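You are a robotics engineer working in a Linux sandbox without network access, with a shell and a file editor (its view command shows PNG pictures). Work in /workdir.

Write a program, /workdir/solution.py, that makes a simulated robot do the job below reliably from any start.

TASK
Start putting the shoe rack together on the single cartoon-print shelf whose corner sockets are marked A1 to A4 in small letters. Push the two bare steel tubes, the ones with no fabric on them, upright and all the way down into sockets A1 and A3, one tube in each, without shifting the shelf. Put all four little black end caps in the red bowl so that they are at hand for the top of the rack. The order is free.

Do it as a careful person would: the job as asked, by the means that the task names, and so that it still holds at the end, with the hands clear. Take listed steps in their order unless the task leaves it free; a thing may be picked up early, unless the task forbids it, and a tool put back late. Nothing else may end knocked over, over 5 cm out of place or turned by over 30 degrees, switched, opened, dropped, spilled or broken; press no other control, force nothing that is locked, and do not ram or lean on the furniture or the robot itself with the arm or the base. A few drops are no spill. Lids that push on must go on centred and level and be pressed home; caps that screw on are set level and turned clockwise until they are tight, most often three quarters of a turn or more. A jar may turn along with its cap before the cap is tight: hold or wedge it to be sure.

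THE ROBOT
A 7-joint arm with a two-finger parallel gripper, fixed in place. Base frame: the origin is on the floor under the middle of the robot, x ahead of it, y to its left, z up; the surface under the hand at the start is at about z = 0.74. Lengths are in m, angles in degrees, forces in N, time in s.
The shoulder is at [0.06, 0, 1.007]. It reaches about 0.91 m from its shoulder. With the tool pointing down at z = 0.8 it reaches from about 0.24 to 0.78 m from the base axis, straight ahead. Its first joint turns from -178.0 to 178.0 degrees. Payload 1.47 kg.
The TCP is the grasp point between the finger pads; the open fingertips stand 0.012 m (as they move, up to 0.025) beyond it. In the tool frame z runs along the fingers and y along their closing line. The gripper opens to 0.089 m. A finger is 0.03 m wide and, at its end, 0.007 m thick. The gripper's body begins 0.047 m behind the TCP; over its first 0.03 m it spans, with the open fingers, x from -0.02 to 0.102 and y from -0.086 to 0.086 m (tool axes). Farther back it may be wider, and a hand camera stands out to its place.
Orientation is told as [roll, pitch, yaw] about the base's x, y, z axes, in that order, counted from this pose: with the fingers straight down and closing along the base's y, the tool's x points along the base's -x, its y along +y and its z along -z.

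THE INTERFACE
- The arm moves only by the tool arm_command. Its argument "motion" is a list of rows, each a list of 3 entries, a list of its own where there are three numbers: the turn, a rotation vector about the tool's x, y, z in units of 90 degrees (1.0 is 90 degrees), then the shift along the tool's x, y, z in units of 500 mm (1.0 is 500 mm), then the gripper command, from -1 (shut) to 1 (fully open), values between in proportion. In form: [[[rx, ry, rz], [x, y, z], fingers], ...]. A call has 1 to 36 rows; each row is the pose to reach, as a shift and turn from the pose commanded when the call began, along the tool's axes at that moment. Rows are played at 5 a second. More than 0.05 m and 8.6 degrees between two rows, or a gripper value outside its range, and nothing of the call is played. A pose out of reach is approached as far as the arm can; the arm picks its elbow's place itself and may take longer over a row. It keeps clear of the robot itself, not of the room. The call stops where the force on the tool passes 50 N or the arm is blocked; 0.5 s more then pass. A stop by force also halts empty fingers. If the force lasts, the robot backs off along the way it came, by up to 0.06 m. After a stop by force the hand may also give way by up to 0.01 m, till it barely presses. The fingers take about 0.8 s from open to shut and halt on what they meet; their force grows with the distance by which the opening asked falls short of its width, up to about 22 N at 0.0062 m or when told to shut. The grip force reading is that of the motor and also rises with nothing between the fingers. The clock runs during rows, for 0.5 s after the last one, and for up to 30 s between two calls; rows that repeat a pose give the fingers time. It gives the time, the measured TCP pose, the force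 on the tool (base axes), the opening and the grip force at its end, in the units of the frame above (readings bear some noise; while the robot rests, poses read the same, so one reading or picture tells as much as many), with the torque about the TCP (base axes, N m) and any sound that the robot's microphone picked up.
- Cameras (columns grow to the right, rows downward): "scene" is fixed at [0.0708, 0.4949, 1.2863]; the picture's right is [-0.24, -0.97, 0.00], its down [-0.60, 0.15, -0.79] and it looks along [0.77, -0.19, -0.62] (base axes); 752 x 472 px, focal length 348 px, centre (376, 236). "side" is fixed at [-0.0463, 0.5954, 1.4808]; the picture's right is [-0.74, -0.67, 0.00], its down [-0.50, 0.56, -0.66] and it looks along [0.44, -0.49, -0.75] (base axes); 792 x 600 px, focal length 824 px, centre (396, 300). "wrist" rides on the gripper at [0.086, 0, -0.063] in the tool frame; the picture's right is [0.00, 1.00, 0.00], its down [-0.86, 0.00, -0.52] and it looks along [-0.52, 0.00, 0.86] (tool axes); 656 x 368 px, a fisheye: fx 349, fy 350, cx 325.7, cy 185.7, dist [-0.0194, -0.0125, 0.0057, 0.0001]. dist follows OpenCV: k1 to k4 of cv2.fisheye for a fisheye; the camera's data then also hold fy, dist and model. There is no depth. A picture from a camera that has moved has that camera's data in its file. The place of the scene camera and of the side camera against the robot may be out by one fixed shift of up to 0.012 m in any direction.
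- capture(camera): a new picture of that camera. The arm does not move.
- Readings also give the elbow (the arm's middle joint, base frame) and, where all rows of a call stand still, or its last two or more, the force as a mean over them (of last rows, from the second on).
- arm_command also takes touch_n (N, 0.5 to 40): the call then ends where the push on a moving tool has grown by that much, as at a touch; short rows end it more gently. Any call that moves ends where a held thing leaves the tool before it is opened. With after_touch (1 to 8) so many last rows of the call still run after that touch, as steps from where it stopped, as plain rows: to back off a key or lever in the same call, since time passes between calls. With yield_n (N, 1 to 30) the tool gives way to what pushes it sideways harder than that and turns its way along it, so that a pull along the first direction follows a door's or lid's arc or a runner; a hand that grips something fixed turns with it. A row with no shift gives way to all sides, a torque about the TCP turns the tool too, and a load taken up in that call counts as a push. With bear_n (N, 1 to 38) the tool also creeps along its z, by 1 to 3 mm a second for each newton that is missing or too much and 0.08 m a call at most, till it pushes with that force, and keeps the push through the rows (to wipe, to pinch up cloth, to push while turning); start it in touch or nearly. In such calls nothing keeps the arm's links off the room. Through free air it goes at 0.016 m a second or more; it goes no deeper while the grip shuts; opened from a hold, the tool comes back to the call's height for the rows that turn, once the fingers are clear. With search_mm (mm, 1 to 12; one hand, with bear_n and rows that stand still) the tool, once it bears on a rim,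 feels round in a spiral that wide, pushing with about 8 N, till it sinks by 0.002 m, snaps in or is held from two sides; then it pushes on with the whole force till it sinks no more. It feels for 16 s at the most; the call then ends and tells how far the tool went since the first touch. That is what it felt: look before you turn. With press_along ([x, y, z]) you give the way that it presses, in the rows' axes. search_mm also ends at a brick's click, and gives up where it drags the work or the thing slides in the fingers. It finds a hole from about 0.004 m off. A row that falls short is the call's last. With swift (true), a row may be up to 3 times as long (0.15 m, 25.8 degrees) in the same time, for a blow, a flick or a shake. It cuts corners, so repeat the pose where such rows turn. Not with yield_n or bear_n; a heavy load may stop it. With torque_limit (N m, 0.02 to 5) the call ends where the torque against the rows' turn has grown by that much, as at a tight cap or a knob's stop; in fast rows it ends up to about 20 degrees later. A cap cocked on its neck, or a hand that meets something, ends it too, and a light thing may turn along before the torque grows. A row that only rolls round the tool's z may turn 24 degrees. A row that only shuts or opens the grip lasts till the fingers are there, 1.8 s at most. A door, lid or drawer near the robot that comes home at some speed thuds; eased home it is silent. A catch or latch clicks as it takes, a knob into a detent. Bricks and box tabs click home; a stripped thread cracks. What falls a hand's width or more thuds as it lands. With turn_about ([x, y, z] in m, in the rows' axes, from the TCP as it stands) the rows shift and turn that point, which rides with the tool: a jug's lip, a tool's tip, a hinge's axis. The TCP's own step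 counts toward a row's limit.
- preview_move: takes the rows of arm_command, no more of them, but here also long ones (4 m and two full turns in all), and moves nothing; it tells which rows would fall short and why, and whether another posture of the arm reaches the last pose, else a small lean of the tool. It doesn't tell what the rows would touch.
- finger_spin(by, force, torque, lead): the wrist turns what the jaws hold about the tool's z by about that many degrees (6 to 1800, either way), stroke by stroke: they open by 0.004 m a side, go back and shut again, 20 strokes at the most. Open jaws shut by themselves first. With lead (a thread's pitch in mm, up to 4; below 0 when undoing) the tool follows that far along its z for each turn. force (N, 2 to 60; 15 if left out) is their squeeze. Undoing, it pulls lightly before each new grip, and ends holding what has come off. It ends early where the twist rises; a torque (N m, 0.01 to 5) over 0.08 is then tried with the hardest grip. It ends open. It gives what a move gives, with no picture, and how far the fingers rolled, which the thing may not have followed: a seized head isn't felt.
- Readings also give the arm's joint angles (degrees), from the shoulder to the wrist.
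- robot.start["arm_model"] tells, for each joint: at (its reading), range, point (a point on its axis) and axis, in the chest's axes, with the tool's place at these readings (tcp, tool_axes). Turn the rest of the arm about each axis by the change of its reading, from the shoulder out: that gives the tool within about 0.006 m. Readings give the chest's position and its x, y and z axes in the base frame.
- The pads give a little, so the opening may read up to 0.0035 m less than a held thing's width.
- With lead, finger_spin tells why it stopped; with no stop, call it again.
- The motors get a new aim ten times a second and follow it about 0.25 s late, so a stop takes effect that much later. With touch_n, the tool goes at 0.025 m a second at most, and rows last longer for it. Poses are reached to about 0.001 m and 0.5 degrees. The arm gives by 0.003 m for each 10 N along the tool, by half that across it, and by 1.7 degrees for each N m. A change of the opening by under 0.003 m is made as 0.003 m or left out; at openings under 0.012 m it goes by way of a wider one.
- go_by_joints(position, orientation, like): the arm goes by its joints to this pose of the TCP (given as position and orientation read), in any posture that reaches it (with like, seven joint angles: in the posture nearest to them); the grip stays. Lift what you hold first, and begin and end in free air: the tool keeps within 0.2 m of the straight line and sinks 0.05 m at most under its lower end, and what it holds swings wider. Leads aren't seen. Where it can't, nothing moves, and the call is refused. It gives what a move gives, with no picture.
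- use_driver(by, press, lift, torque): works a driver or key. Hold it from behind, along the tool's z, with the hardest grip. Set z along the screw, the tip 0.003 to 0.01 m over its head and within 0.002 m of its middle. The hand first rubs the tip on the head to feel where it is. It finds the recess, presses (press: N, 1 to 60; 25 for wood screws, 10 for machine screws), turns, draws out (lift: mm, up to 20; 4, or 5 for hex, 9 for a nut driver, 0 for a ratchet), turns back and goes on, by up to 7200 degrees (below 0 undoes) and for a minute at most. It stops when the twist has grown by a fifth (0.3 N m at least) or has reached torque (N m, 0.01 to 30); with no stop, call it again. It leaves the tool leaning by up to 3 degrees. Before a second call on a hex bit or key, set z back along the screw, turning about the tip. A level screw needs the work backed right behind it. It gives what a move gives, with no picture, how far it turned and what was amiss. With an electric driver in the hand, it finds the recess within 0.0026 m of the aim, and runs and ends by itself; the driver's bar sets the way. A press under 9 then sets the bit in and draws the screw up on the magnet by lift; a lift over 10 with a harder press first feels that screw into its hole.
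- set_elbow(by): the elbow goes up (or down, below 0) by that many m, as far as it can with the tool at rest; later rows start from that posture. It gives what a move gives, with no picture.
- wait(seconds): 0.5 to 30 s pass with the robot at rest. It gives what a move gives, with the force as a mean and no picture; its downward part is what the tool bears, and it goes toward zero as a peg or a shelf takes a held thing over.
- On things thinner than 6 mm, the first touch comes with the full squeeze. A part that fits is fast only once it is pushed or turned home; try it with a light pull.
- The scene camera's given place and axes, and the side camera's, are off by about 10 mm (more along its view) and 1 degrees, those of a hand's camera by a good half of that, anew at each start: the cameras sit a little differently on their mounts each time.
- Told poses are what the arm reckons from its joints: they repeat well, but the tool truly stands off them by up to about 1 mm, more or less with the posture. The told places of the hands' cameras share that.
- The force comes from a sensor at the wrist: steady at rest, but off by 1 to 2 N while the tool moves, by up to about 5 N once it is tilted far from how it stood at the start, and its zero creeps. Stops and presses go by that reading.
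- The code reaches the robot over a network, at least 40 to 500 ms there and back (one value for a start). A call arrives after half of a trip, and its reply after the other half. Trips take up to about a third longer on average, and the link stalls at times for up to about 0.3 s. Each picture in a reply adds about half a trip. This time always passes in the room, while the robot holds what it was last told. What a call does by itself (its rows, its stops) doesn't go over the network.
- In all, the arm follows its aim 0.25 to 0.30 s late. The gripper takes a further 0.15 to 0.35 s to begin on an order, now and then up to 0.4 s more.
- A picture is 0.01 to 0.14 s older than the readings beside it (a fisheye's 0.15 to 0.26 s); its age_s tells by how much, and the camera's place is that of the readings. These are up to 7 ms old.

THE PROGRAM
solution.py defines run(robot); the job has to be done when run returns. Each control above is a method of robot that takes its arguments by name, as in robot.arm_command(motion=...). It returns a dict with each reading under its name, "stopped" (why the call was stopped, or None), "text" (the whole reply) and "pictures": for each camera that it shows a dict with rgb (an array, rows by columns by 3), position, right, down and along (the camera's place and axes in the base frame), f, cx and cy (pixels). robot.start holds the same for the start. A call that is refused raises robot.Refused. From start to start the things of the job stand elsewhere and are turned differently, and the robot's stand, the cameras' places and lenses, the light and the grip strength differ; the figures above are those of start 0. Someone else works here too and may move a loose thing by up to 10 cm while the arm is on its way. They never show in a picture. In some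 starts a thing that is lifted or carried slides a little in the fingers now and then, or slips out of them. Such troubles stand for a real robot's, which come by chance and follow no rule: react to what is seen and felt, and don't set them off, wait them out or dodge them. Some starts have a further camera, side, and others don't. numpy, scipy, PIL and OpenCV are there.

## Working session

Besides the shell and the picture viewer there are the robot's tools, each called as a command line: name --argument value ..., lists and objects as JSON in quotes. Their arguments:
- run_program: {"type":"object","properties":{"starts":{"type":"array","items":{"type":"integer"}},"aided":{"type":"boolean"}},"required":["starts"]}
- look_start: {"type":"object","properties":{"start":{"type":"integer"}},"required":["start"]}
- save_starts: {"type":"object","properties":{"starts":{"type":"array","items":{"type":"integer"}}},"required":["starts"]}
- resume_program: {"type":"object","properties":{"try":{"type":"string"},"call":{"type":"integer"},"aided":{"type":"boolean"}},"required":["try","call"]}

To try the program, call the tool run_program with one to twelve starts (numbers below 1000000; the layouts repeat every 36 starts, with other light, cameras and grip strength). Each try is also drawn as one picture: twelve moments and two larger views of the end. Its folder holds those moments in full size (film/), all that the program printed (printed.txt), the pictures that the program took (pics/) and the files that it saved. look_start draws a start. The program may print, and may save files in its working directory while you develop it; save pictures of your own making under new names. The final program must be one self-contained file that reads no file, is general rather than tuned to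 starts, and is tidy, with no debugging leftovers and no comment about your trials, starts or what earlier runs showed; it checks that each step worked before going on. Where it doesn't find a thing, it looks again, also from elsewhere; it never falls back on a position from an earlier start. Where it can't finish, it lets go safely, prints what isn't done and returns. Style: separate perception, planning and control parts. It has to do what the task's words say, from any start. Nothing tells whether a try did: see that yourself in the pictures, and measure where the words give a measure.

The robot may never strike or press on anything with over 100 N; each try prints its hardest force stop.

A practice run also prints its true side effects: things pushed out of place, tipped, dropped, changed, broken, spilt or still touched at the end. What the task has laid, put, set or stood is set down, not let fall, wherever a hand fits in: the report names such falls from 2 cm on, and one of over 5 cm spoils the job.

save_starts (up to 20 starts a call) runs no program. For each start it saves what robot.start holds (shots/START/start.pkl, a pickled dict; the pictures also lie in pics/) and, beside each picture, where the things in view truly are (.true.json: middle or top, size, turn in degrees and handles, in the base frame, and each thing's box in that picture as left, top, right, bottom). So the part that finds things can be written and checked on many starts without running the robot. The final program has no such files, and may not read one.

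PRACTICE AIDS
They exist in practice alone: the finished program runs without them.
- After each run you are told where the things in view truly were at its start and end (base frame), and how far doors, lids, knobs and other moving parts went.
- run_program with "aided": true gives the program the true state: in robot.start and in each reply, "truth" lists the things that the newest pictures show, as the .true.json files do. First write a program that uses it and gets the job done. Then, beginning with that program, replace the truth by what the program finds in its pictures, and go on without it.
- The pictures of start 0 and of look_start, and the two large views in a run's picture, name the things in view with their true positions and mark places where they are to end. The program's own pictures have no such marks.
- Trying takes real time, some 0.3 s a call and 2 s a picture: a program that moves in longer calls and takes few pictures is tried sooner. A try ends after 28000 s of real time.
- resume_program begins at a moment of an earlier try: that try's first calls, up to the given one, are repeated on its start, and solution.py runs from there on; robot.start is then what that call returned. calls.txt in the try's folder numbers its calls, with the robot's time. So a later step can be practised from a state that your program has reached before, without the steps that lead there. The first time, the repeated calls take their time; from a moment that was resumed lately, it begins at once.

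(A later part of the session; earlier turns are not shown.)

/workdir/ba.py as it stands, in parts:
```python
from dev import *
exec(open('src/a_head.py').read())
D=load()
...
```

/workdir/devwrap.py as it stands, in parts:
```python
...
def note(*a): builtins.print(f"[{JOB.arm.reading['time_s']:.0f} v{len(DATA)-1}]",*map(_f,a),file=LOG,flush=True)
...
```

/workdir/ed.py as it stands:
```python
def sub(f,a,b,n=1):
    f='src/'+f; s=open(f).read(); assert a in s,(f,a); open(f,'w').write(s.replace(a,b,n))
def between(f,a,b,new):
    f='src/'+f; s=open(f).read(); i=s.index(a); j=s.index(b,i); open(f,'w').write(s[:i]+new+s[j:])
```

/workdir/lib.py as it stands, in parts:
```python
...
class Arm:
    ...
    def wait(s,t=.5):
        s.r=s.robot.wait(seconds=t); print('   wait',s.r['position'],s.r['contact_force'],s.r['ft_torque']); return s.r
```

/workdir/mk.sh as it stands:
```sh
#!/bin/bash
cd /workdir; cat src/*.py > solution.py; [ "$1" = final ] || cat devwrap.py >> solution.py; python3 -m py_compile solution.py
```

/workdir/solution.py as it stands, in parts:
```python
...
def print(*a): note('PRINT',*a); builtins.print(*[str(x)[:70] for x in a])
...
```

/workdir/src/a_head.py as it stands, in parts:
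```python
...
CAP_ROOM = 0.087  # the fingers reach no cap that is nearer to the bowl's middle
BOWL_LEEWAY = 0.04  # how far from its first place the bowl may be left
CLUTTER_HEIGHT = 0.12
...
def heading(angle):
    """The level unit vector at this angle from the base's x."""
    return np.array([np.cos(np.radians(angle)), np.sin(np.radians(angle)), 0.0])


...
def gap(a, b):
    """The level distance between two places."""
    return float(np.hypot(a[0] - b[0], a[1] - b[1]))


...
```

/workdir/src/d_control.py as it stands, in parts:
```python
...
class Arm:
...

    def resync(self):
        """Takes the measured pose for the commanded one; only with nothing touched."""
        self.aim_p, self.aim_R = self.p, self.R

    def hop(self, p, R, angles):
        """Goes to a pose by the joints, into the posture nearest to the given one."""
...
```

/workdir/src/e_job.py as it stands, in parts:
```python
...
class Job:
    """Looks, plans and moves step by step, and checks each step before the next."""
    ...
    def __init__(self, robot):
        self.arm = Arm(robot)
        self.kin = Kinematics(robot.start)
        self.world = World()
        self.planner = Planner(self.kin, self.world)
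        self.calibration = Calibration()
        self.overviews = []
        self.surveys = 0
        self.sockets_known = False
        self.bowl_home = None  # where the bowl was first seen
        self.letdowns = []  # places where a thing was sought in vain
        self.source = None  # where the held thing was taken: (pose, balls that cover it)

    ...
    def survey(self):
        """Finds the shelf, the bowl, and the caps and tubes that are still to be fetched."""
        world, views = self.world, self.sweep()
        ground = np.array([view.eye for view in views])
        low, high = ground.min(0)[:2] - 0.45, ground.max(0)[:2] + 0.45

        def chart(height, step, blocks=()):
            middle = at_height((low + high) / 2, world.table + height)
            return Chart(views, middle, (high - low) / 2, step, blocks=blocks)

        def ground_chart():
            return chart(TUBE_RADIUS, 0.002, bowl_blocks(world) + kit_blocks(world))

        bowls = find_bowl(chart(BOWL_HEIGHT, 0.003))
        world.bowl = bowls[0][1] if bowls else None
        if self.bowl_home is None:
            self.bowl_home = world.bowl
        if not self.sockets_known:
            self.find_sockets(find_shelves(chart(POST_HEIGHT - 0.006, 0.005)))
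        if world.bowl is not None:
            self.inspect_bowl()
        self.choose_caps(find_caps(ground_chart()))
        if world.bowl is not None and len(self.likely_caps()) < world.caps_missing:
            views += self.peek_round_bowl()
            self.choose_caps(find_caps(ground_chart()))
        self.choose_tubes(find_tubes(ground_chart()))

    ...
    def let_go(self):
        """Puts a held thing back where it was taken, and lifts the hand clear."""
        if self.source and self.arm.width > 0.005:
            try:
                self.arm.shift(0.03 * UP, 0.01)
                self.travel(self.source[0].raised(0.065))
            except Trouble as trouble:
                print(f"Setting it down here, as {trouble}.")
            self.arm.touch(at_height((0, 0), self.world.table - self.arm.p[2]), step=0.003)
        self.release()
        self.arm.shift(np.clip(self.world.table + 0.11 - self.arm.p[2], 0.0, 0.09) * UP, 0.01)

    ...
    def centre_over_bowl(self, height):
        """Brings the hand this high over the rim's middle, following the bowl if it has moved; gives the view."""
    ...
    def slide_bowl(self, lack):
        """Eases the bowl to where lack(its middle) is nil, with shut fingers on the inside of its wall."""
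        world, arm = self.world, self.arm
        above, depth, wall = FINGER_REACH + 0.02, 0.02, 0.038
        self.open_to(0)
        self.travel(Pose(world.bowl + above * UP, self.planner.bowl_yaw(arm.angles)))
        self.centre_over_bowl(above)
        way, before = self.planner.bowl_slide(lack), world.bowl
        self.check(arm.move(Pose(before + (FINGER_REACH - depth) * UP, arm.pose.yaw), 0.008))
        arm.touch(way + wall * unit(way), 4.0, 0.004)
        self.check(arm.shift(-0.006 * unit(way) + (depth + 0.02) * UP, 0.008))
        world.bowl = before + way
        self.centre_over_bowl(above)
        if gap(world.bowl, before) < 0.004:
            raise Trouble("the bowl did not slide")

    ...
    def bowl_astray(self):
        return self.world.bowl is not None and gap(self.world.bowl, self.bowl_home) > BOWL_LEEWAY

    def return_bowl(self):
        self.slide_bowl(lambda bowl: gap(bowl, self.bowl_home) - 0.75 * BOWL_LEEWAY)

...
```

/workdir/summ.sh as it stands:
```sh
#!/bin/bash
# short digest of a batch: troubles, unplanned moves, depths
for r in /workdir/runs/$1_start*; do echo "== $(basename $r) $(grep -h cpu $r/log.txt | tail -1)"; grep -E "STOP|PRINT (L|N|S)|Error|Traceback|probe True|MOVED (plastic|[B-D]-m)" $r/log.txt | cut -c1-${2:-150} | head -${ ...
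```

```bash
cd /workdir; ./summ.sh 030; grep -h "touch 2.0" runs/030_start*/log.txt | awk '{printf "%s %.3f\n",$5,$9}' | sort | uniq -c | tr '\n' ';'; echo; grep -h point_at_level runs/030_start*/log.txt | grep -o "tilt.*" | sort | uniq -c; grep -h "MOVED A-m" runs/030_start*/log.txt; grep -E "MOVED|PRINT|touch" runs/030_start76/log.txt | cut -c1-150; grep -E "locate_socket|point_at|probe|push|touch|MOVED" runs/030_start87/log.txt | tail -32 | cut -c1-170
```

```text
== 030_start116 [484 v46] cpu 46.2619
0.0006 -0.0014 -0.0001 -0.0003 
== 030_start74 [559 v59] cpu 70.2175
[119 v14] PRINT Looking again, as no cap shows at its place.
-0.0006 -0.0010 -0.0011 -0.0010 
== 030_start75 [424 v46] cpu 46.0629
-0.0005 -0.0017 -0.0016 -0.0020 
== 030_start76 [616 v60] cpu 72.4254
[260 v27] PRINT Looking again, as the cap has moved.
[410 v43] MOVED plastic b [425. 142. 764.] call 227 arm_command [438.6 131.6 843.7]
-0.0002 -0.0005 -0.0012 -0.0019 
== 030_start78 [433 v46] cpu 45.9389
-0.0019 -0.0015 -0.0026 -0.0029 
== 030_start87 [560 v59] cpu 70.4551
[118 v14] PRINT Looking again, as no cap shows at its place.
0.0018 -0.0011 0.0011 -0.0002 
      1 False 0.851;      1 False 0.865;      1 False 0.866;      1 False 0.868;      2 False 0.869;      1 False 0.870;      3 False 0.871;      2 False 0.872;      8 True 0.764;     15 True 0.765;      3 True 0.767;      8 True 0.768;      2 True 0.769;      1 True 0.772;     14 True 0.773;      7 True 0.774;      1 True 0.775;      1 True 0.779;      1 True 0.856;      1 True 0.869;      1 True 0.871;      2 True 0.873;      1 True 0.874;      4 True 0.875;      2 True 0.876;      3 True 0.948;      3 True 0.949;      3 True 0.950;      2 True 0.951;      1 True 0.952;
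      1 tilt 89 foot 0.778
      4 tilt 90 foot 0.778
      4 tilt 91 foot 0.778
      2 tilt 92 foot 0.778
      1 tilt 93 foot 0.778
[314 v37] MOVED A-marked  [666. 257. 759.] call 222 arm_command [552.6  53.1 856.7]
[577 v59] MOVED A-marked  [715. 307. 759.] call 326 arm_command [561.2 509.3 862. ]
[134 v15] touch 2.0000 True from 0.7859 to 0.7652 F [-0.1, -0.2, 0.8] w 0.0340
[154 v16] touch 2.0000 True from 0.7975 to 0.7737 F [0.2, 0.2, 0.8] w 0.0104
[158 v17] MOVED end cap [414. 159. 752.] call 87 arm_command [412.3 158.1 838.8]
[177 v19] touch 2.0000 True from 0.7864 to 0.7652 F [0.1, -0.2, 0.9] w 0.0344
[197 v20] touch 2.0000 True from 0.7977 to 0.7739 F [0.1, 0.1, 0.9] w 0.0104
[201 v21] MOVED end cap [439. 158. 752.] call 113 arm_command [439.7 157.8 838.7]
[201 v21] MOVED end cap [410. 159. 752.] call 113 arm_command [439.7 157.8 838.7]
[220 v23] touch 2.0000 True from 0.7858 to 0.7652 F [-0.1, -0.1, 0.6] w 0.0340
[241 v24] touch 2.0000 True from 0.7978 to 0.7738 F [0.2, -0.2, 1.1] w 0.0104
[244 v25] MOVED end cap [411. 130. 752.] call 139 arm_command [411.3 129.8 838.6]
[256 v26] MOVED end cap [513. 568. 748.] call 146 arm_command [546.  524.  795.2]
[260 v27] PRINT Looking again, as the cap has moved.
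[383 v41] touch 2.0000 True from 0.7896 to 0.7685 F [0.6, -0.2, 1.0] w 0.0340
[406 v42] touch 2.0000 True from 0.7981 to 0.7789 F [0.6, -0.1, 1.1] w 0.0104
[410 v43] MOVED plastic b [425. 142. 764.] call 227 arm_command [438.6 131.6 843.7]
[410 v43] MOVED end cap [439. 141. 752.] call 227 arm_command [438.6 131.6 843.7]
[433 v45] touch 2.0000 True from 0.7809 to 0.7679 F [0.6, -0.2, 0.9] w 0.0325
[465 v49] touch 2.0000 True from 0.8898 to 0.8757 F [0.7, -0.3, 0.9] w 0.0101
[482 v51] touch 2.0000 False from 0.8793 to 0.8713 F [0.1, -0.4, -0.1] w 0.0101
[484 v51] touch 12.0000 False from 0.8713 to 0.8627 F [0.6, -0.3, 4.8] w 0.0101
[486 v51] touch 7.2000 True from 0.8627 to 0.8581 F [0.3, -0.8, 0.6] w 0.0101
[486 v51] MOVED short ste [620.  86. 843.] call 274 arm_command [600.4  98.4 858.1]
[507 v51] touch 2.0000 True from 0.9643 to 0.9498 F [0.3, -0.6, 0.9] w 0.0000
[511 v51] touch 18.0000 True from 0.9498 to 0.9495 F [0.1, -0.6, 1.8] w 0.0000
[532 v53] touch 2.0000 True from 0.7811 to 0.7679 F [0.5, -0.5, 1.1] w 0.0319
[567 v57] touch 2.0000 True from 0.8898 to 0.8750 F [0.5, 0.0, 0.9] w 0.0101
[577 v59] touch 2.0000 False from 0.8783 to 0.8705 F [0.5, -0.2, 0.3] w 0.0101
[577 v59] MOVED A-marked  [715. 307. 759.] call 326 arm_command [561.2 509.3 862. ]
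[580 v59] touch 12.0000 False from 0.8705 to 0.8620 F [1.3, -0.5, 5.5] w 0.0101
[582 v59] touch 6.5000 True from 0.8620 to 0.8574 F [0.8, -0.5, 0.1] w 0.0101
[582 v59] MOVED short ste [584. 508. 843.] call 328 arm_command [560.2 508.4 857.7]
[603 v59] touch 2.0000 True from 0.9647 to 0.9489 F [0.2, -0.8, 1.1] w 0.0000
[608 v59] touch 18.0000 True from 0.9489 to 0.9482 F [0.0, -1.1, 2.4] w 0.0000
[616 v60] PRINT Done: the tubes stand in A1 and A3 and the caps are in the bowl.
[373 v42] MOVED end cap [394.  39. 752.] call 225 arm_command [364.6  39.1 838.7]
[390 v44] touch 2.0000 True from 0.7808 to 0.7689 F [-0.6, 0.0, 3.1] w 0.0320
[404 v45] locate_socket 0.9146 [3.6 0.9 0. ] err [ 3. -1.]
[419 v48] touch 2.0000 True from 0.8873 to 0.8754 F [1.0, 0.3, -1.0] w 0.0099
[421 v49] point_at_level [47.2 -0.9 90.7] -40.7249 c [-6.7 -0.1 28.2] true c [-5.8 -0.3 27.7] tilt 93 foot 0.778
[425 v50] locate_socket 0.8962 [-0.6  0.   0. ] err [ 2.4 -1. ]
[430 v50] touch 2.0000 False from 0.8807 to 0.8720 F [0.7, 0.2, -1.2] w 0.0099
[430 v50] probe False 0.0056
[432 v50] touch 12.0000 False from 0.8720 to 0.8651 F [1.2, 0.3, 3.8] w 0.0099
[432 v50] push 0.0123 3.8000
[435 v50] touch 8.2000 True from 0.8651 to 0.8615 F [0.3, 0.1, -1.2] w 0.0099
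[435 v50] push 0.0156 -1.2000
[435 v50] MOVED short ste [587. 457. 845.] call 267 arm_command [565.4 457.2 861.5]
[454 v50] touch 2.0000 True from 0.9638 to 0.9523 F [0.5, -0.5, 0.5] w 0.0000
[454 v50] MOVED short ste [588. 458. 843.] call 276 arm_command [589.6 455.2 949.4]
[460 v50] touch 18.0000 True from 0.9523 to 0.9494 F [0.2, -0.7, 2.8] w 0.0000
[486 v52] touch 2.0000 True from 0.7814 to 0.7688 F [-0.7, 0.4, 3.2] w 0.0320
[499 v53] locate_socket 0.8656 [ 2.7 -0.6  0. ] err [ 2.2 -2.3]
[515 v56] touch 2.0000 True from 0.8894 to 0.8761 F [-0.1, 0.3, -0.4] w 0.0099
[515 v56] MOVED short ste [586. 457. 843.] call 311 wait [638.3  51.8 876.1]
[516 v57] point_at_level [49.8 -0.1 88.9] -42.7138 c [-6.2 -0.  28.3] true c [-5.4 -0.8 28.2] tilt 90 foot 0.778
[521 v58] locate_socket 0.7674 [-0.3  0.3  0. ] err [ 1.9 -2. ]
[525 v58] touch 2.0000 False from 0.8794 to 0.8719 F [0.1, 0.2, -1.5] w 0.0099
[525 v58] probe False 0.0051
[527 v58] touch 12.0000 False from 0.8719 to 0.8629 F [-0.3, 0.4, 3.6] w 0.0099
[527 v58] push 0.0140 3.6000
[529 v58] touch 8.4000 True from 0.8629 to 0.8602 F [0.1, 0.0, -0.5] w 0.0099
[529 v58] push 0.0168 -0.5000
[529 v58] MOVED short ste [621.  35. 844.] call 321 arm_command [604.1  48.7 860. ]
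[548 v58] touch 2.0000 True from 0.9641 to 0.9511 F [0.0, -0.8, 0.7] w 0.0000
[548 v58] MOVED short ste [621.  35. 842.] call 330 arm_command [625.9  34.5 949.8]
[553 v58] touch 18.0000 True from 0.9511 to 0.9498 F [-0.3, -0.5, 2.0] w 0.0000
```

```bash
cd /workdir; python3 - <<'E'
import re,glob
for f in ('src/b3_close.py','src/e_job.py'):
    s=open(f).read(); s=re.sub(r'^ *note\(.*\)\n','',s,flags=re.M); open(f,'w').write(s)
E
./mk.sh final; python3 - <<'E'
import ast,re,collections
s=open('/workdir/solution.py').read(); t=ast.parse(s)
names=set()
for n in ast.walk(t):
    if isinstance(n,(ast.FunctionDef,ast.ClassDef)): names.add(n.name)
    if isinstance(n,ast.Name) and isinstance(n.ctx,ast.Store): names.add(n.id)
    if isinstance(n,ast.Attribute) and isinstance(n.ctx,ast.Store): names.add(n.attr)
    if isinstance(n,ast.alias): names.add(n.asname or n.name)
    if isinstance(n,ast.arg): names.add(n.arg)
loads=collections.Counter()
for n in ast.walk(t):
    if isinstance(n,ast.Name) and isinstance(n.ctx,ast.Load): loads[n.id]+=1
    if isinstance(n,ast.Attribute) and isinstance(n.ctx,ast.Load): loads[n.attr]+=1
print(sorted(n for n in names if not loads[n]))
for f in ast.walk(t):
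    if isinstance(f,ast.FunctionDef):
        st={n.id for n in ast.walk(f) if isinstance(n,ast.Name) and isinstance(n.ctx,ast.Store)}|{a.arg for a in f.args.args}
        ld={n.id for n in ast.walk(f) if isinstance(n,ast.Name) and isinstance(n.ctx,ast.Load)}
        u=st-ld-{'_','self'}
        if u: print(f.name,u)
print(len(s.splitlines()), max(map(len,s.splitlines())))
E
grep -n "note\|open(\|pickle" solution.py
```

```text
['_', '__init__', 'resync', 'run']
sight_tip {'row'}
1561 118
```

```bash
cd /workdir; ls runs/030_start76; grep -l "MOVED plastic" runs/*/log.txt | while read f; do echo $f; grep "MOVED plastic" $f | head -4 | cut -c1-130; done; cat scen_ret.py
```

```text
calls.txt
data.pkl
film
film.png
log.txt
pics
printed.txt
solution.py
runs/018_start3/log.txt
[113 v13] MOVED plastic b [440.  23. 764.] call 78 arm_command [454.5  50.8 833.1]
[185 v24] MOVED plastic b [420. -15. 764.] call 126 arm_command [402.5 -41.6 833.6]
runs/019_start38/log.txt
[133 v13] MOVED plastic b [329. -81. 764.] call 76 go_by_joints [385.4 -61.8 832.6]
[148 v15] MOVED plastic b [311. -51. 764.] call 85 arm_command [291.2 -24.5 833.2]
[285 v32] MOVED plastic b [294. -71. 764.] call 159 arm_command [267.3 -92.4 833. ]
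runs/019_start41/log.txt
[101 v12] MOVED plastic b [614. 190. 764.] call 71 arm_command [637.2 214.3 832.3]
[205 v27] MOVED plastic b [588. 165. 764.] call 135 arm_command [567.  140.7 833.1]
runs/024_start37/log.txt
[195 v23] MOVED plastic b [633. 183. 764.] call 115 arm_command [638.5 151.8 833.1]
runs/028_start44/log.txt
[938 v95] MOVED plastic b [420. -66. 764.] call 546 arm_command [383.7 -72.1 833.5]
runs/028_start46/log.txt
[565 v59] MOVED plastic b [422. -31. 764.] call 360 arm_command [445.2  -6.8 833.2]
runs/028_start48/log.txt
[455 v43] MOVED plastic b [442.  38. 764.] call 284 arm_command [475.   52.7 833.4]
runs/028_start77/log.txt
[474 v46] MOVED plastic b [627. 160. 764.] call 299 arm_command [665.2 159.7 833.1]
runs/030_start76/log.txt
[410 v43] MOVED plastic b [425. 142. 764.] call 227 arm_command [438.6 131.6 843.7]

_survey=Job.survey
def _s(self):
    first=self.bowl_home is None
    _survey(self)
    if first:
        self.bowl_home=self.bowl_home+0.068*heading(137*self.world.bowl[1]*1000); note('HOME',self.bowl_home,self.world.bowl)
Job.survey=_s
```

```bash
cd /workdir; python3 - <<'E'
from ed import *
sub('d_control.py','''    def resync(self):
        """Takes the measured pose for the commanded one; only with nothing touched."""
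        self.aim_p, self.aim_R = self.p, self.R

''','')
E
grep -E "MOVED|PRINT|STOP" runs/019_start38/log.txt | cut -c1-150 | head -30; cat runs/019_start38/printed.txt; sed -n 70,80p runs/019_start38/calls.txt
cat > solution.py <<'E'
def run(robot):
    robot.wait(seconds=1.0)
E
```

```text
[128 v13] MOVED end cap [332.  15. 748.] call 74 arm_command [330.6  15.9 849.2]
[133 v13] MOVED plastic b [329. -81. 764.] call 76 go_by_joints [385.4 -61.8 832.6]
[148 v15] MOVED plastic b [311. -51. 764.] call 85 arm_command [291.2 -24.5 833.2]
[285 v32] MOVED plastic b [294. -71. 764.] call 159 arm_command [267.3 -92.4 833. ]
[329 v37] MOVED end cap [280. -87. 752.] call 185 arm_command [281.1 -82.8 838.1]
[372 v41] MOVED end cap [310. -84. 752.] call 210 arm_command [311.4 -83.9 838.4]
[418 v45] MOVED end cap [283. -53. 752.] call 236 arm_command [285.1 -52.3 838.5]
[466 v50] MOVED end cap [310. -89. 752.] call 265 arm_command [308.8 -60.4 837.9]
[466 v50] MOVED end cap [308. -60. 752.] call 265 arm_command [308.8 -60.4 837.9]
70 120.8 s go_by_joints
71 123.6 s arm_command
72 126.2 s arm_command
73 128.4 s arm_command
74 130.9 s arm_command
75 132.6 s arm_command
76 134.3 s go_by_joints
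77 135.6 s arm_command
78 137.1 s wait
79 137.5 s capture
80 139.2 s arm_command
```

resume_program --try "019_start38" --call 78 --aided true

```text
start 38: the program ran to its end; ended at 139 s after 1 calls; force stops 0; side effects: none; picture: runs/031_start38/film.png
truly, at the start (base frame, m): short steel tube middle [0.348, 0.421, 0.745], turned 89.0 degrees; socket marked A1 top [0.57, 0.034, 0.76], turned 5.0 degrees; short steel tube middle [0.242, 0.225, 0.745], turned -82.0 degrees; socket marked A3 top [0.533, 0.456, 0.76], turned 5.0 degrees; end cap middle [0.394, 0.277, 0.748], turned 86.0 degrees; plastic bowl middle [0.385, -0.061, 0.764], turned 0.0 degrees; end cap middle [0.36, 0.231, 0.748], turned 30.0 degrees; end cap middle [0.409, 0.375, 0.748], turned 145.0 degrees; end cap middle [0.237, 0.372, 0.748], turned 151.0 degrees; A-marked shoe rack shelf middle [0.665, 0.255, 0.759], turned 5.0 degrees
truly, at the end (base frame, m): short steel tube middle [0.348, 0.421, 0.745], turned 89.0 degrees; socket marked A1 top [0.57, 0.034, 0.76], turned 5.0 degrees; short steel tube middle [0.242, 0.225, 0.745], turned -82.0 degrees; socket marked A3 top [0.533, 0.456, 0.76], turned 5.0 degrees; end cap middle [0.394, 0.277, 0.748], turned 86.0 degrees; plastic bowl middle [0.329, -0.081, 0.764], turned -3.0 degrees; end cap middle [0.332, 0.015, 0.748], turned 15.0 degrees; end cap middle [0.409, 0.375, 0.748], turned 145.0 degrees; end cap middle [0.237, 0.372, 0.748], turned 151.0 degrees; A-marked shoe rack shelf middle [0.665, 0.255, 0.759], turned 5.0 degrees; empty fabric panel middle [0.65, -0.408, 0.744], its own corners [[0.545, -0.32, 0.74], [0.516, -0.43, 0.741], [0.755, -0.49, 0.74], [0.784, -0.381, 0.74]], 100%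 lying open
```

```bash
cd /workdir; python3 - <<'E'
from ed import *
sub('e_job.py','''        self.bowl_home = None  # where the bowl was first seen
''','''        self.bowl_shift = np.zeros(3)  # how far the hand has slid the bowl
''')
sub('e_job.py','''        if self.bowl_home is None:
            self.bowl_home = world.bowl
''','')
sub('e_job.py','''        self.centre_over_bowl(above)
        if gap(world.bowl, before) < 0.004:''','''        self.centre_over_bowl(above)
        self.bowl_shift += world.bowl - before
        if gap(world.bowl, before) < 0.004:''')
sub('e_job.py','''        return self.world.bowl is not None and gap(self.world.bowl, self.bowl_home) > BOWL_LEEWAY
''','''        return self.world.bowl is not None and np.linalg.norm(self.bowl_shift) > BOWL_LEEWAY
''')
sub('e_job.py','gap(bowl, self.bowl_home) - 0.75 * BOWL_LEEWAY','gap(bowl, self.world.bowl - self.bowl_shift) - 0.75 * BOWL_LEEWAY')
sub('a_head.py','# how far from its first place the bowl may be left','# how far from its place the hand may leave the bowl')
sub('e_job.py','''            except Trouble as trouble:
                print(f"Looking again''','''            except (Trouble, self.arm.robot.Refused) as trouble:
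                print(f"Looking again''')
E
cat > scen_ret.py <<'E'

_survey=Job.survey
def _s(self):
    first=self.surveys==0
    _survey(self)
    if first:
        self.bowl_shift=self.bowl_shift+0.068*heading(137*self.world.bowl[1]*1000); note('SHIFT',self.bowl_shift,self.world.bowl)
Job.survey=_s
E
./mk.sh; cat scen_ret.py >> solution.py; cat scen_tubes.py scen_bowl.py
```

```text
def _choose(self,found):
    found=self.likeliest(found); self.world.tubes=[]
    for _ in range(7):
        if not found: break
        tube=found[0]
        across = min(tube.yaw + 90, tube.yaw - 90, key=lambda yaw: abs(wrap(yaw - self.arm.pose.yaw)))
        view=self.look_down_at(tube.p,.2,across); note('CAND',tube.score,tube.p,tube.yaw)
        if view:
            DATA[-1]['extra']['cand']=(tube.p,tube.yaw)
            [locate_tube(view, tube, tube.yaw + turn) for turn in (0, 180)]
        found = [other for other in found if tube_block(tube).distance(other.p) > 0.01 or abs(wrap(2 * (other.yaw - tube.yaw))) > 40]
Job.choose_tubes=_choose
Job.work=lambda self:self.survey()


# ---- staging of a cap under the bowl's rim (development only) ----
_work=Job.work
def _stage(self):
    self.survey(); w=self.world; arm=self.arm
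    cap=min(w.caps,key=lambda c:gap(c.p,w.bowl)); side=w.shelf[1]+SIDES[int(self.arm.robot.start['joint angles'][0]*10)%len(SIDES)]
    self.pick_cap(cap); goal=at_height(w.bowl+.094*heading(side),w.table+.0295)
    pose=Pose(goal,side+180)
    if not self.kin.postures([pose])[1][0] or self.kin.strain(self.kin.postures([pose])[0])[0]>1: pose=Pose(goal,side)
    self.travel(pose.raised(.07)); arm.move(pose.raised(.012),.01); arm.touch(-.02*UP,1.5); self.release(); arm.shift(.08*UP,.01)
    keep=self.planner.bowl_slide; self.planner.bowl_slide=lambda c:.035*heading(side)
    self.slide_bowl(None); self.planner.bowl_slide=keep; note('STAGED',side,goal,w.bowl)
    self.world.tubes=[]; Job.fetch_tube=lambda s,f:(_ for _ in ()).throw(KeyboardInterrupt())
    try: _work(self)
    except KeyboardInterrupt: pass
Job.work=_stage
```

run_program --starts '[79,81,82]' --aided true

```text
start 79: the program ran to its end; ended at 477 s after 309 calls; force stops 0; side effects: none; picture: runs/032_start79/film.png
truly, at the start (base frame, m): short steel tube middle [0.561, 0.38, 0.745], turned -92.0 degrees; socket marked A1 top [0.67, 0.034, 0.76], turned 5.0 degrees; short steel tube middle [0.416, 0.191, 0.745], turned 103.0 degrees; socket marked A3 top [0.633, 0.456, 0.76], turned 5.0 degrees; end cap middle [0.463, 0.383, 0.748], turned -42.0 degrees; plastic bowl middle [0.524, 0.027, 0.764], turned 3.0 degrees; end cap middle [0.424, 0.303, 0.748], turned -168.0 degrees; end cap middle [0.446, 0.475, 0.748], turned 31.0 degrees; end cap middle [0.384, 0.448, 0.748], turned -173.0 degrees
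truly, at the end (base frame, m): short steel tube middle [0.672, 0.034, 0.842], turned -166.0 degrees; socket marked A1 top [0.672, 0.034, 0.76], turned 5.0 degrees; short steel tube middle [0.634, 0.455, 0.842], turned 4.0 degrees; socket marked A3 top [0.634, 0.455, 0.76], turned 5.0 degrees; end cap middle [0.552, 0.081, 0.752], turned -85.0 degrees; plastic bowl middle [0.539, 0.067, 0.764], turned 0.0 degrees; end cap middle [0.523, 0.081, 0.752], turned 119.0 degrees; end cap middle [0.552, 0.052, 0.752], turned -22.0 degrees; end cap middle [0.523, 0.053, 0.752], turned 133.0 degrees; A-marked shoe rack shelf middle [0.766, 0.255, 0.759], turned 5.0 degrees; B-marked shoe rack shelf middle [0.936, -0.115, 0.835], turned -82.0 degrees; C-marked shoe rack shelf middle [0.934, -0.1, 0.797], turned -82.0 degrees
Done: the tubes stand in A1 and A3 and the caps are in the bowl.

start 81: the program ran to its end; ended at 489 s after 301 calls; force stops 0; side effects: none; picture: runs/032_start81/film.png
truly, at the start (base frame, m): short steel tube middle [0.498, 0.292, 0.745], turned -115.0 degrees; socket marked A1 top [0.62, 0.034, 0.76], turned 5.0 degrees; short steel tube middle [0.339, 0.154, 0.745], turned 175.0 degrees; socket marked A3 top [0.583, 0.456, 0.76], turned 5.0 degrees; end cap middle [0.413, 0.337, 0.748], turned 71.0 degrees; plastic bowl middle [0.513, -0.093, 0.764], turned -119.0 degrees; end cap middle [0.306, 0.317, 0.748], turned 179.0 degrees; end cap middle [0.431, 0.418, 0.748], turned -101.0 degrees; end cap middle [0.327, 0.406, 0.748], turned -68.0 degrees
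truly, at the end (base frame, m): short steel tube middle [0.621, 0.036, 0.842], turned -180.0 degrees; socket marked A1 top [0.619, 0.036, 0.76], turned 5.0 degrees; short steel tube middle [0.583, 0.458, 0.842], turned -141.0 degrees; socket marked A3 top [0.583, 0.457, 0.76], turned 5.0 degrees; end cap middle [0.489, -0.118, 0.752], turned 81.0 degrees; plastic bowl middle [0.504, -0.133, 0.764], turned -118.0 degrees; end cap middle [0.518, -0.117, 0.752], turned 119.0 degrees; end cap middle [0.489, -0.146, 0.752], turned -161.0 degrees; end cap middle [0.518, -0.146, 0.752], turned -137.0 degrees; B-marked shoe rack shelf middle [0.886, -0.115, 0.835], turned -82.0 degrees; C-marked shoe rack shelf middle [0.884, -0.1, 0.797], turned -82.0 degrees; empty fabric panel middle [0.7, -0.408, 0.744], its own corners [[0.595, -0.32, 0.74], [0.566, -0.43, 0.741], [0.805, -0.49, 0.74], [0.834, -0.381, 0.74]], 100% lying open; D-marked shoe rack shelf middle [0.886, -0.115, 0.759], turned -82.0 degrees; A-marked shoe rack shelf middle [0.715, 0.257, 0.759], turned 5.0 degrees
Done: the tubes stand in A1 and A3 and the caps are in the bowl.

start 82: the program ran to its end; ended at 459 s after 296 calls; force stops 0; side effects: none; picture: runs/032_start82/film.png
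truly, at the start (base frame, m): short steel tube middle [0.29, 0.165, 0.745], turned -87.0 degrees; socket marked A1 top [0.62, 0.034, 0.76], turned 5.0 degrees; short steel tube middle [0.405, 0.158, 0.745], turned -31.0 degrees; socket marked A3 top [0.583, 0.456, 0.76], turned 5.0 degrees; end cap middle [0.444, 0.284, 0.748], turned 64.0 degrees; plastic bowl middle [0.398, -0.064, 0.764], turned -67.0 degrees; end cap middle [0.296, 0.333, 0.748], turned -119.0 degrees; end cap middle [0.383, 0.411, 0.748], turned 142.0 degrees; end cap middle [0.308, 0.409, 0.748], turned -154.0 degrees
truly, at the end (base frame, m): short steel tube middle [0.624, 0.035, 0.842], turned -176.0 degrees; socket marked A1 top [0.623, 0.035, 0.76], turned 5.0 degrees; short steel tube middle [0.585, 0.456, 0.843], turned -138.0 degrees; socket marked A3 top [0.585, 0.456, 0.76], turned 5.0 degrees; end cap middle [0.37, -0.088, 0.752], turned 56.0 degrees; plastic bowl middle [0.385, -0.101, 0.764], turned -65.0 degrees; end cap middle [0.399, -0.087, 0.752], turned -178.0 degrees; end cap middle [0.37, -0.115, 0.752], turned 84.0 degrees; end cap middle [0.399, -0.116, 0.752], turned 138.0 degrees
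Done: the tubes stand in A1 and A3 and the caps are in the bowl.
```

```bash
cd /workdir; ./mk.sh final; cp -r src src_v4; grep -n "note\|truth\|open(" solution.py; wc -l solution.py
```

```text
1556 solution.py
```

run_program --starts '[83,84,85,86,88,125]'

```text
start 83: the program ran to its end; ended at 674 s after 354 calls; force stops 0; side effects: none; picture: runs/033_start83/film.png
truly, at the start (base frame, m): short steel tube middle [0.394, 0.269, 0.745], turned -171.0 degrees; socket marked A1 top [0.62, 0.084, 0.76], turned 5.0 degrees; short steel tube middle [0.289, 0.314, 0.745], turned -94.0 degrees; socket marked A3 top [0.583, 0.506, 0.76], turned 5.0 degrees; end cap middle [0.409, 0.367, 0.748], turned 27.0 degrees; plastic bowl middle [0.442, 0.048, 0.764], turned 92.0 degrees; end cap middle [0.355, 0.383, 0.748], turned 127.0 degrees; end cap middle [0.398, 0.435, 0.748], turned -62.0 degrees; end cap middle [0.3, 0.538, 0.748], turned -122.0 degrees
truly, at the end (base frame, m): short steel tube middle [0.621, 0.084, 0.842], turned 177.0 degrees; socket marked A1 top [0.62, 0.084, 0.76], turned 5.0 degrees; short steel tube middle [0.584, 0.506, 0.842], turned -142.0 degrees; socket marked A3 top [0.584, 0.506, 0.76], turned 5.0 degrees; end cap middle [0.426, 0.061, 0.752], turned 27.0 degrees; plastic bowl middle [0.443, 0.048, 0.764], turned 92.0 degrees; end cap middle [0.455, 0.061, 0.752], turned 87.0 degrees; end cap middle [0.428, 0.035, 0.752], turned -60.0 degrees; end cap middle [0.459, 0.033, 0.752], turned 179.0 degrees; A-marked shoe rack shelf middle [0.715, 0.305, 0.759], turned 5.0 degrees; B-marked shoe rack shelf middle [0.886, -0.065, 0.835], turned -82.0 degrees; C-marked shoe rack shelf middle [0.884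, -0.05, 0.797], turned -82.0 degrees; D-marked shoe rack shelf middle [0.886, -0.065, 0.759], turned -82.0 degrees
Looking again, as the move was stopped: stopped in row 4: the held thing left the tool; the commanded pose is now the measured one.
Done: the tubes stand in A1 and A3 and the caps are in the bowl.

start 84: the program ran to its end; ended at 474 s after 280 calls; force stops 0; side effects: none; picture: runs/033_start84/film.png
truly, at the start (base frame, m): short steel tube middle [0.371, 0.177, 0.745], turned -131.0 degrees; socket marked A1 top [0.57, -0.016, 0.76], turned 5.0 degrees; short steel tube middle [0.465, 0.301, 0.745], turned 99.0 degrees; socket marked A3 top [0.533, 0.406, 0.76], turned 5.0 degrees; end cap middle [0.367, 0.296, 0.748], turned 170.0 degrees; plastic bowl middle [0.411, 0.015, 0.764], turned -89.0 degrees; end cap middle [0.242, 0.287, 0.748], turned 137.0 degrees; end cap middle [0.338, 0.488, 0.748], turned 152.0 degrees; end cap middle [0.298, 0.348, 0.748], turned 156.0 degrees
truly, at the end (base frame, m): short steel tube middle [0.57, -0.014, 0.842], turned 16.0 degrees; socket marked A1 top [0.57, -0.014, 0.76], turned 5.0 degrees; short steel tube middle [0.534, 0.408, 0.842], turned -142.0 degrees; socket marked A3 top [0.533, 0.407, 0.76], turned 5.0 degrees; end cap middle [0.397, 0.03, 0.752], turned 151.0 degrees; plastic bowl middle [0.411, 0.015, 0.764], turned -89.0 degrees; end cap middle [0.426, 0.03, 0.752], turned 87.0 degrees; end cap middle [0.426, 0.0, 0.752], turned 92.0 degrees; end cap middle [0.397, 0.0, 0.752], turned 106.0 degrees; A-marked shoe rack shelf middle [0.665, 0.206, 0.759], turned 5.0 degrees; B-marked shoe rack shelf middle [0.836, -0.165, 0.835], turned -82.0 degrees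; C-marked shoe rack shelf middle [0.834, -0.15, 0.797], turned -82.0 degrees
Done: the tubes stand in A1 and A3 and the caps are in the bowl.

start 85: the program ran to its end; ended at 557 s after 295 calls; force stops 0; side effects: none; picture: runs/033_start85/film.png
truly, at the start (base frame, m): short steel tube middle [0.38, 0.352, 0.745], turned -2.0 degrees; socket marked A1 top [0.67, 0.034, 0.76], turned 5.0 degrees; short steel tube middle [0.445, 0.155, 0.745], turned -159.0 degrees; socket marked A3 top [0.633, 0.456, 0.76], turned 5.0 degrees; end cap middle [0.514, 0.376, 0.748], turned -32.0 degrees; plastic bowl middle [0.509, -0.037, 0.764], turned 109.0 degrees; end cap middle [0.37, 0.314, 0.748], turned 135.0 degrees; end cap middle [0.471, 0.509, 0.748], turned -32.0 degrees; end cap middle [0.425, 0.502, 0.748], turned -94.0 degrees; A-marked shoe rack shelf middle [0.765, 0.255, 0.759], turned 5.0 degrees
truly, at the end (base frame, m): short steel tube middle [0.67, 0.037, 0.842], turned -160.0 degrees; socket marked A1 top [0.669, 0.037, 0.76], turned 5.0 degrees; short steel tube middle [0.636, 0.459, 0.842], turned 55.0 degrees; socket marked A3 top [0.635, 0.458, 0.76], turned 5.0 degrees; end cap middle [0.495, -0.051, 0.752], turned -81.0 degrees; plastic bowl middle [0.509, -0.037, 0.764], turned 109.0 degrees; end cap middle [0.524, -0.052, 0.752], turned 126.0 degrees; end cap middle [0.494, -0.024, 0.752], turned -82.0 degrees; end cap middle [0.524, -0.023, 0.752], turned -154.0 degrees; A-marked shoe rack shelf middle [0.766, 0.257, 0.759], turned 5.0 degrees; B-marked shoe rack shelf middle [0.936, -0.115, 0.835], turned -82.0 degrees; C-marked shoe rack shelf middle [0.934, -0.1, 0.797], turned -82.0 degrees; D-marked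 shoe rack shelf middle [0.936, -0.115, 0.759], turned -82.0 degrees
Done: the tubes stand in A1 and A3 and the caps are in the bowl.

start 86: the program ran to its end; ended at 533 s after 357 calls; force stops 0; side effects: none; picture: runs/033_start86/film.png
truly, at the start (base frame, m): short steel tube middle [0.504, 0.179, 0.745], turned 174.0 degrees; socket marked A1 top [0.67, 0.034, 0.76], turned 5.0 degrees; short steel tube middle [0.328, 0.328, 0.745], turned -83.0 degrees; socket marked A3 top [0.633, 0.456, 0.76], turned 5.0 degrees; end cap middle [0.442, 0.304, 0.748], turned -60.0 degrees; plastic bowl middle [0.506, -0.029, 0.764], turned 171.0 degrees; end cap middle [0.375, 0.364, 0.748], turned 23.0 degrees; end cap middle [0.454, 0.406, 0.748], turned 120.0 degrees; end cap middle [0.333, 0.474, 0.748], turned -143.0 degrees; A-marked shoe rack shelf middle [0.765, 0.255, 0.759], turned 5.0 degrees
truly, at the end (base frame, m): short steel tube middle [0.672, 0.036, 0.842], turned -174.0 degrees; socket marked A1 top [0.671, 0.036, 0.76], turned 5.0 degrees; short steel tube middle [0.635, 0.457, 0.843], turned -152.0 degrees; socket marked A3 top [0.635, 0.457, 0.76], turned 5.0 degrees; end cap middle [0.523, -0.045, 0.752], turned -101.0 degrees; plastic bowl middle [0.506, -0.029, 0.764], turned 171.0 degrees; end cap middle [0.491, -0.016, 0.752], turned -37.0 degrees; end cap middle [0.52, -0.017, 0.752], turned 70.0 degrees; end cap middle [0.495, -0.033, 0.75], turned 173.0 degrees; A-marked shoe rack shelf middle [0.767, 0.256, 0.759], turned 5.0 degrees; B-marked shoe rack shelf middle [0.936, -0.115, 0.835], turned -82.0 degrees; C-marked shoe rack shelf middle [0.934, -0.1, 0.797], turned -82.0 degrees; D-marked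 shoe rack shelf middle [0.936, -0.115, 0.759], turned -82.0 degrees
Looking again, as the move was stopped: the held thing left the tool; the commanded pose is now the measured one.
Done: the tubes stand in A1 and A3 and the caps are in the bowl.

start 88: the program ran to its end; ended at 440 s after 291 calls; force stops 0; side effects: none; picture: runs/033_start88/film.png
truly, at the start (base frame, m): short steel tube middle [0.567, 0.32, 0.745], turned -63.0 degrees; socket marked A1 top [0.67, 0.034, 0.76], turned 5.0 degrees; short steel tube middle [0.433, 0.224, 0.745], turned -158.0 degrees; socket marked A3 top [0.633, 0.456, 0.76], turned 5.0 degrees; end cap middle [0.502, 0.379, 0.748], turned 137.0 degrees; plastic bowl middle [0.512, -0.015, 0.764], turned 30.0 degrees; end cap middle [0.482, 0.284, 0.748], turned 172.0 degrees; end cap middle [0.597, 0.463, 0.748], turned -87.0 degrees; end cap middle [0.463, 0.482, 0.748], turned -104.0 degrees
truly, at the end (base frame, m): short steel tube middle [0.671, 0.034, 0.842], turned -172.0 degrees; socket marked A1 top [0.671, 0.034, 0.76], turned 5.0 degrees; short steel tube middle [0.635, 0.456, 0.842], turned 44.0 degrees; socket marked A3 top [0.634, 0.455, 0.76], turned 5.0 degrees; end cap middle [0.497, -0.001, 0.752], turned 47.0 degrees; plastic bowl middle [0.512, -0.015, 0.764], turned 30.0 degrees; end cap middle [0.529, -0.029, 0.752], turned 132.0 degrees; end cap middle [0.529, -0.002, 0.752], turned -147.0 degrees; end cap middle [0.501, -0.032, 0.752], turned -154.0 degrees; B-marked shoe rack shelf middle [0.936, -0.115, 0.835], turned -82.0 degrees; C-marked shoe rack shelf middle [0.934, -0.1, 0.797], turned -82.0 degrees; A-marked shoe rack shelf middle [0.766, 0.255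, 0.759], turned 5.0 degrees; D-marked shoe rack shelf middle [0.936, -0.115, 0.759], turned -82.0 degrees; empty fabric panel middle [0.75, -0.408, 0.744], its own corners [[0.645, -0.32, 0.74], [0.616, -0.43, 0.741], [0.855, -0.49, 0.74], [0.884, -0.381, 0.74]], 100% lying open
Done: the tubes stand in A1 and A3 and the caps are in the bowl.

start 125: the program ran to its end; ended at 417 s after 286 calls; force stops 0; side effects: none; picture: runs/033_start125/film.png
truly, at the start (base frame, m): short steel tube middle [0.385, 0.064, 0.745], turned 50.0 degrees; socket marked A1 top [0.67, 0.034, 0.76], turned 5.0 degrees; short steel tube middle [0.396, 0.213, 0.745], turned 23.0 degrees; socket marked A3 top [0.633, 0.456, 0.76], turned 5.0 degrees; end cap middle [0.445, 0.281, 0.748], turned 179.0 degrees; plastic bowl middle [0.469, -0.104, 0.764], turned 157.0 degrees; end cap middle [0.405, 0.301, 0.748], turned 118.0 degrees; end cap middle [0.451, 0.339, 0.748], turned -166.0 degrees; end cap middle [0.356, 0.408, 0.748], turned 109.0 degrees
truly, at the end (base frame, m): short steel tube middle [0.671, 0.036, 0.842], turned 12.0 degrees; socket marked A1 top [0.67, 0.035, 0.76], turned 5.0 degrees; short steel tube middle [0.634, 0.457, 0.842], turned 37.0 degrees; socket marked A3 top [0.633, 0.457, 0.76], turned 5.0 degrees; end cap middle [0.454, -0.09, 0.752], turned 159.0 degrees; plastic bowl middle [0.469, -0.104, 0.764], turned 157.0 degrees; end cap middle [0.484, -0.09, 0.752], turned 68.0 degrees; end cap middle [0.454, -0.117, 0.752], turned 145.0 degrees; end cap middle [0.483, -0.117, 0.752], turned 39.0 degrees; empty fabric panel middle [0.75, -0.408, 0.744], its own corners [[0.645, -0.32, 0.74], [0.616, -0.43, 0.741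], [0.855, -0.49, 0.74], [0.884, -0.381, 0.74]], 100% lying open; B-marked shoe rack shelf middle [0.936, -0.115, 0.835], turned -82.0 degrees; C-marked shoe rack shelf middle [0.934, -0.1, 0.797], turned -82.0 degrees
Done: the tubes stand in A1 and A3 and the caps are in the bowl.
```

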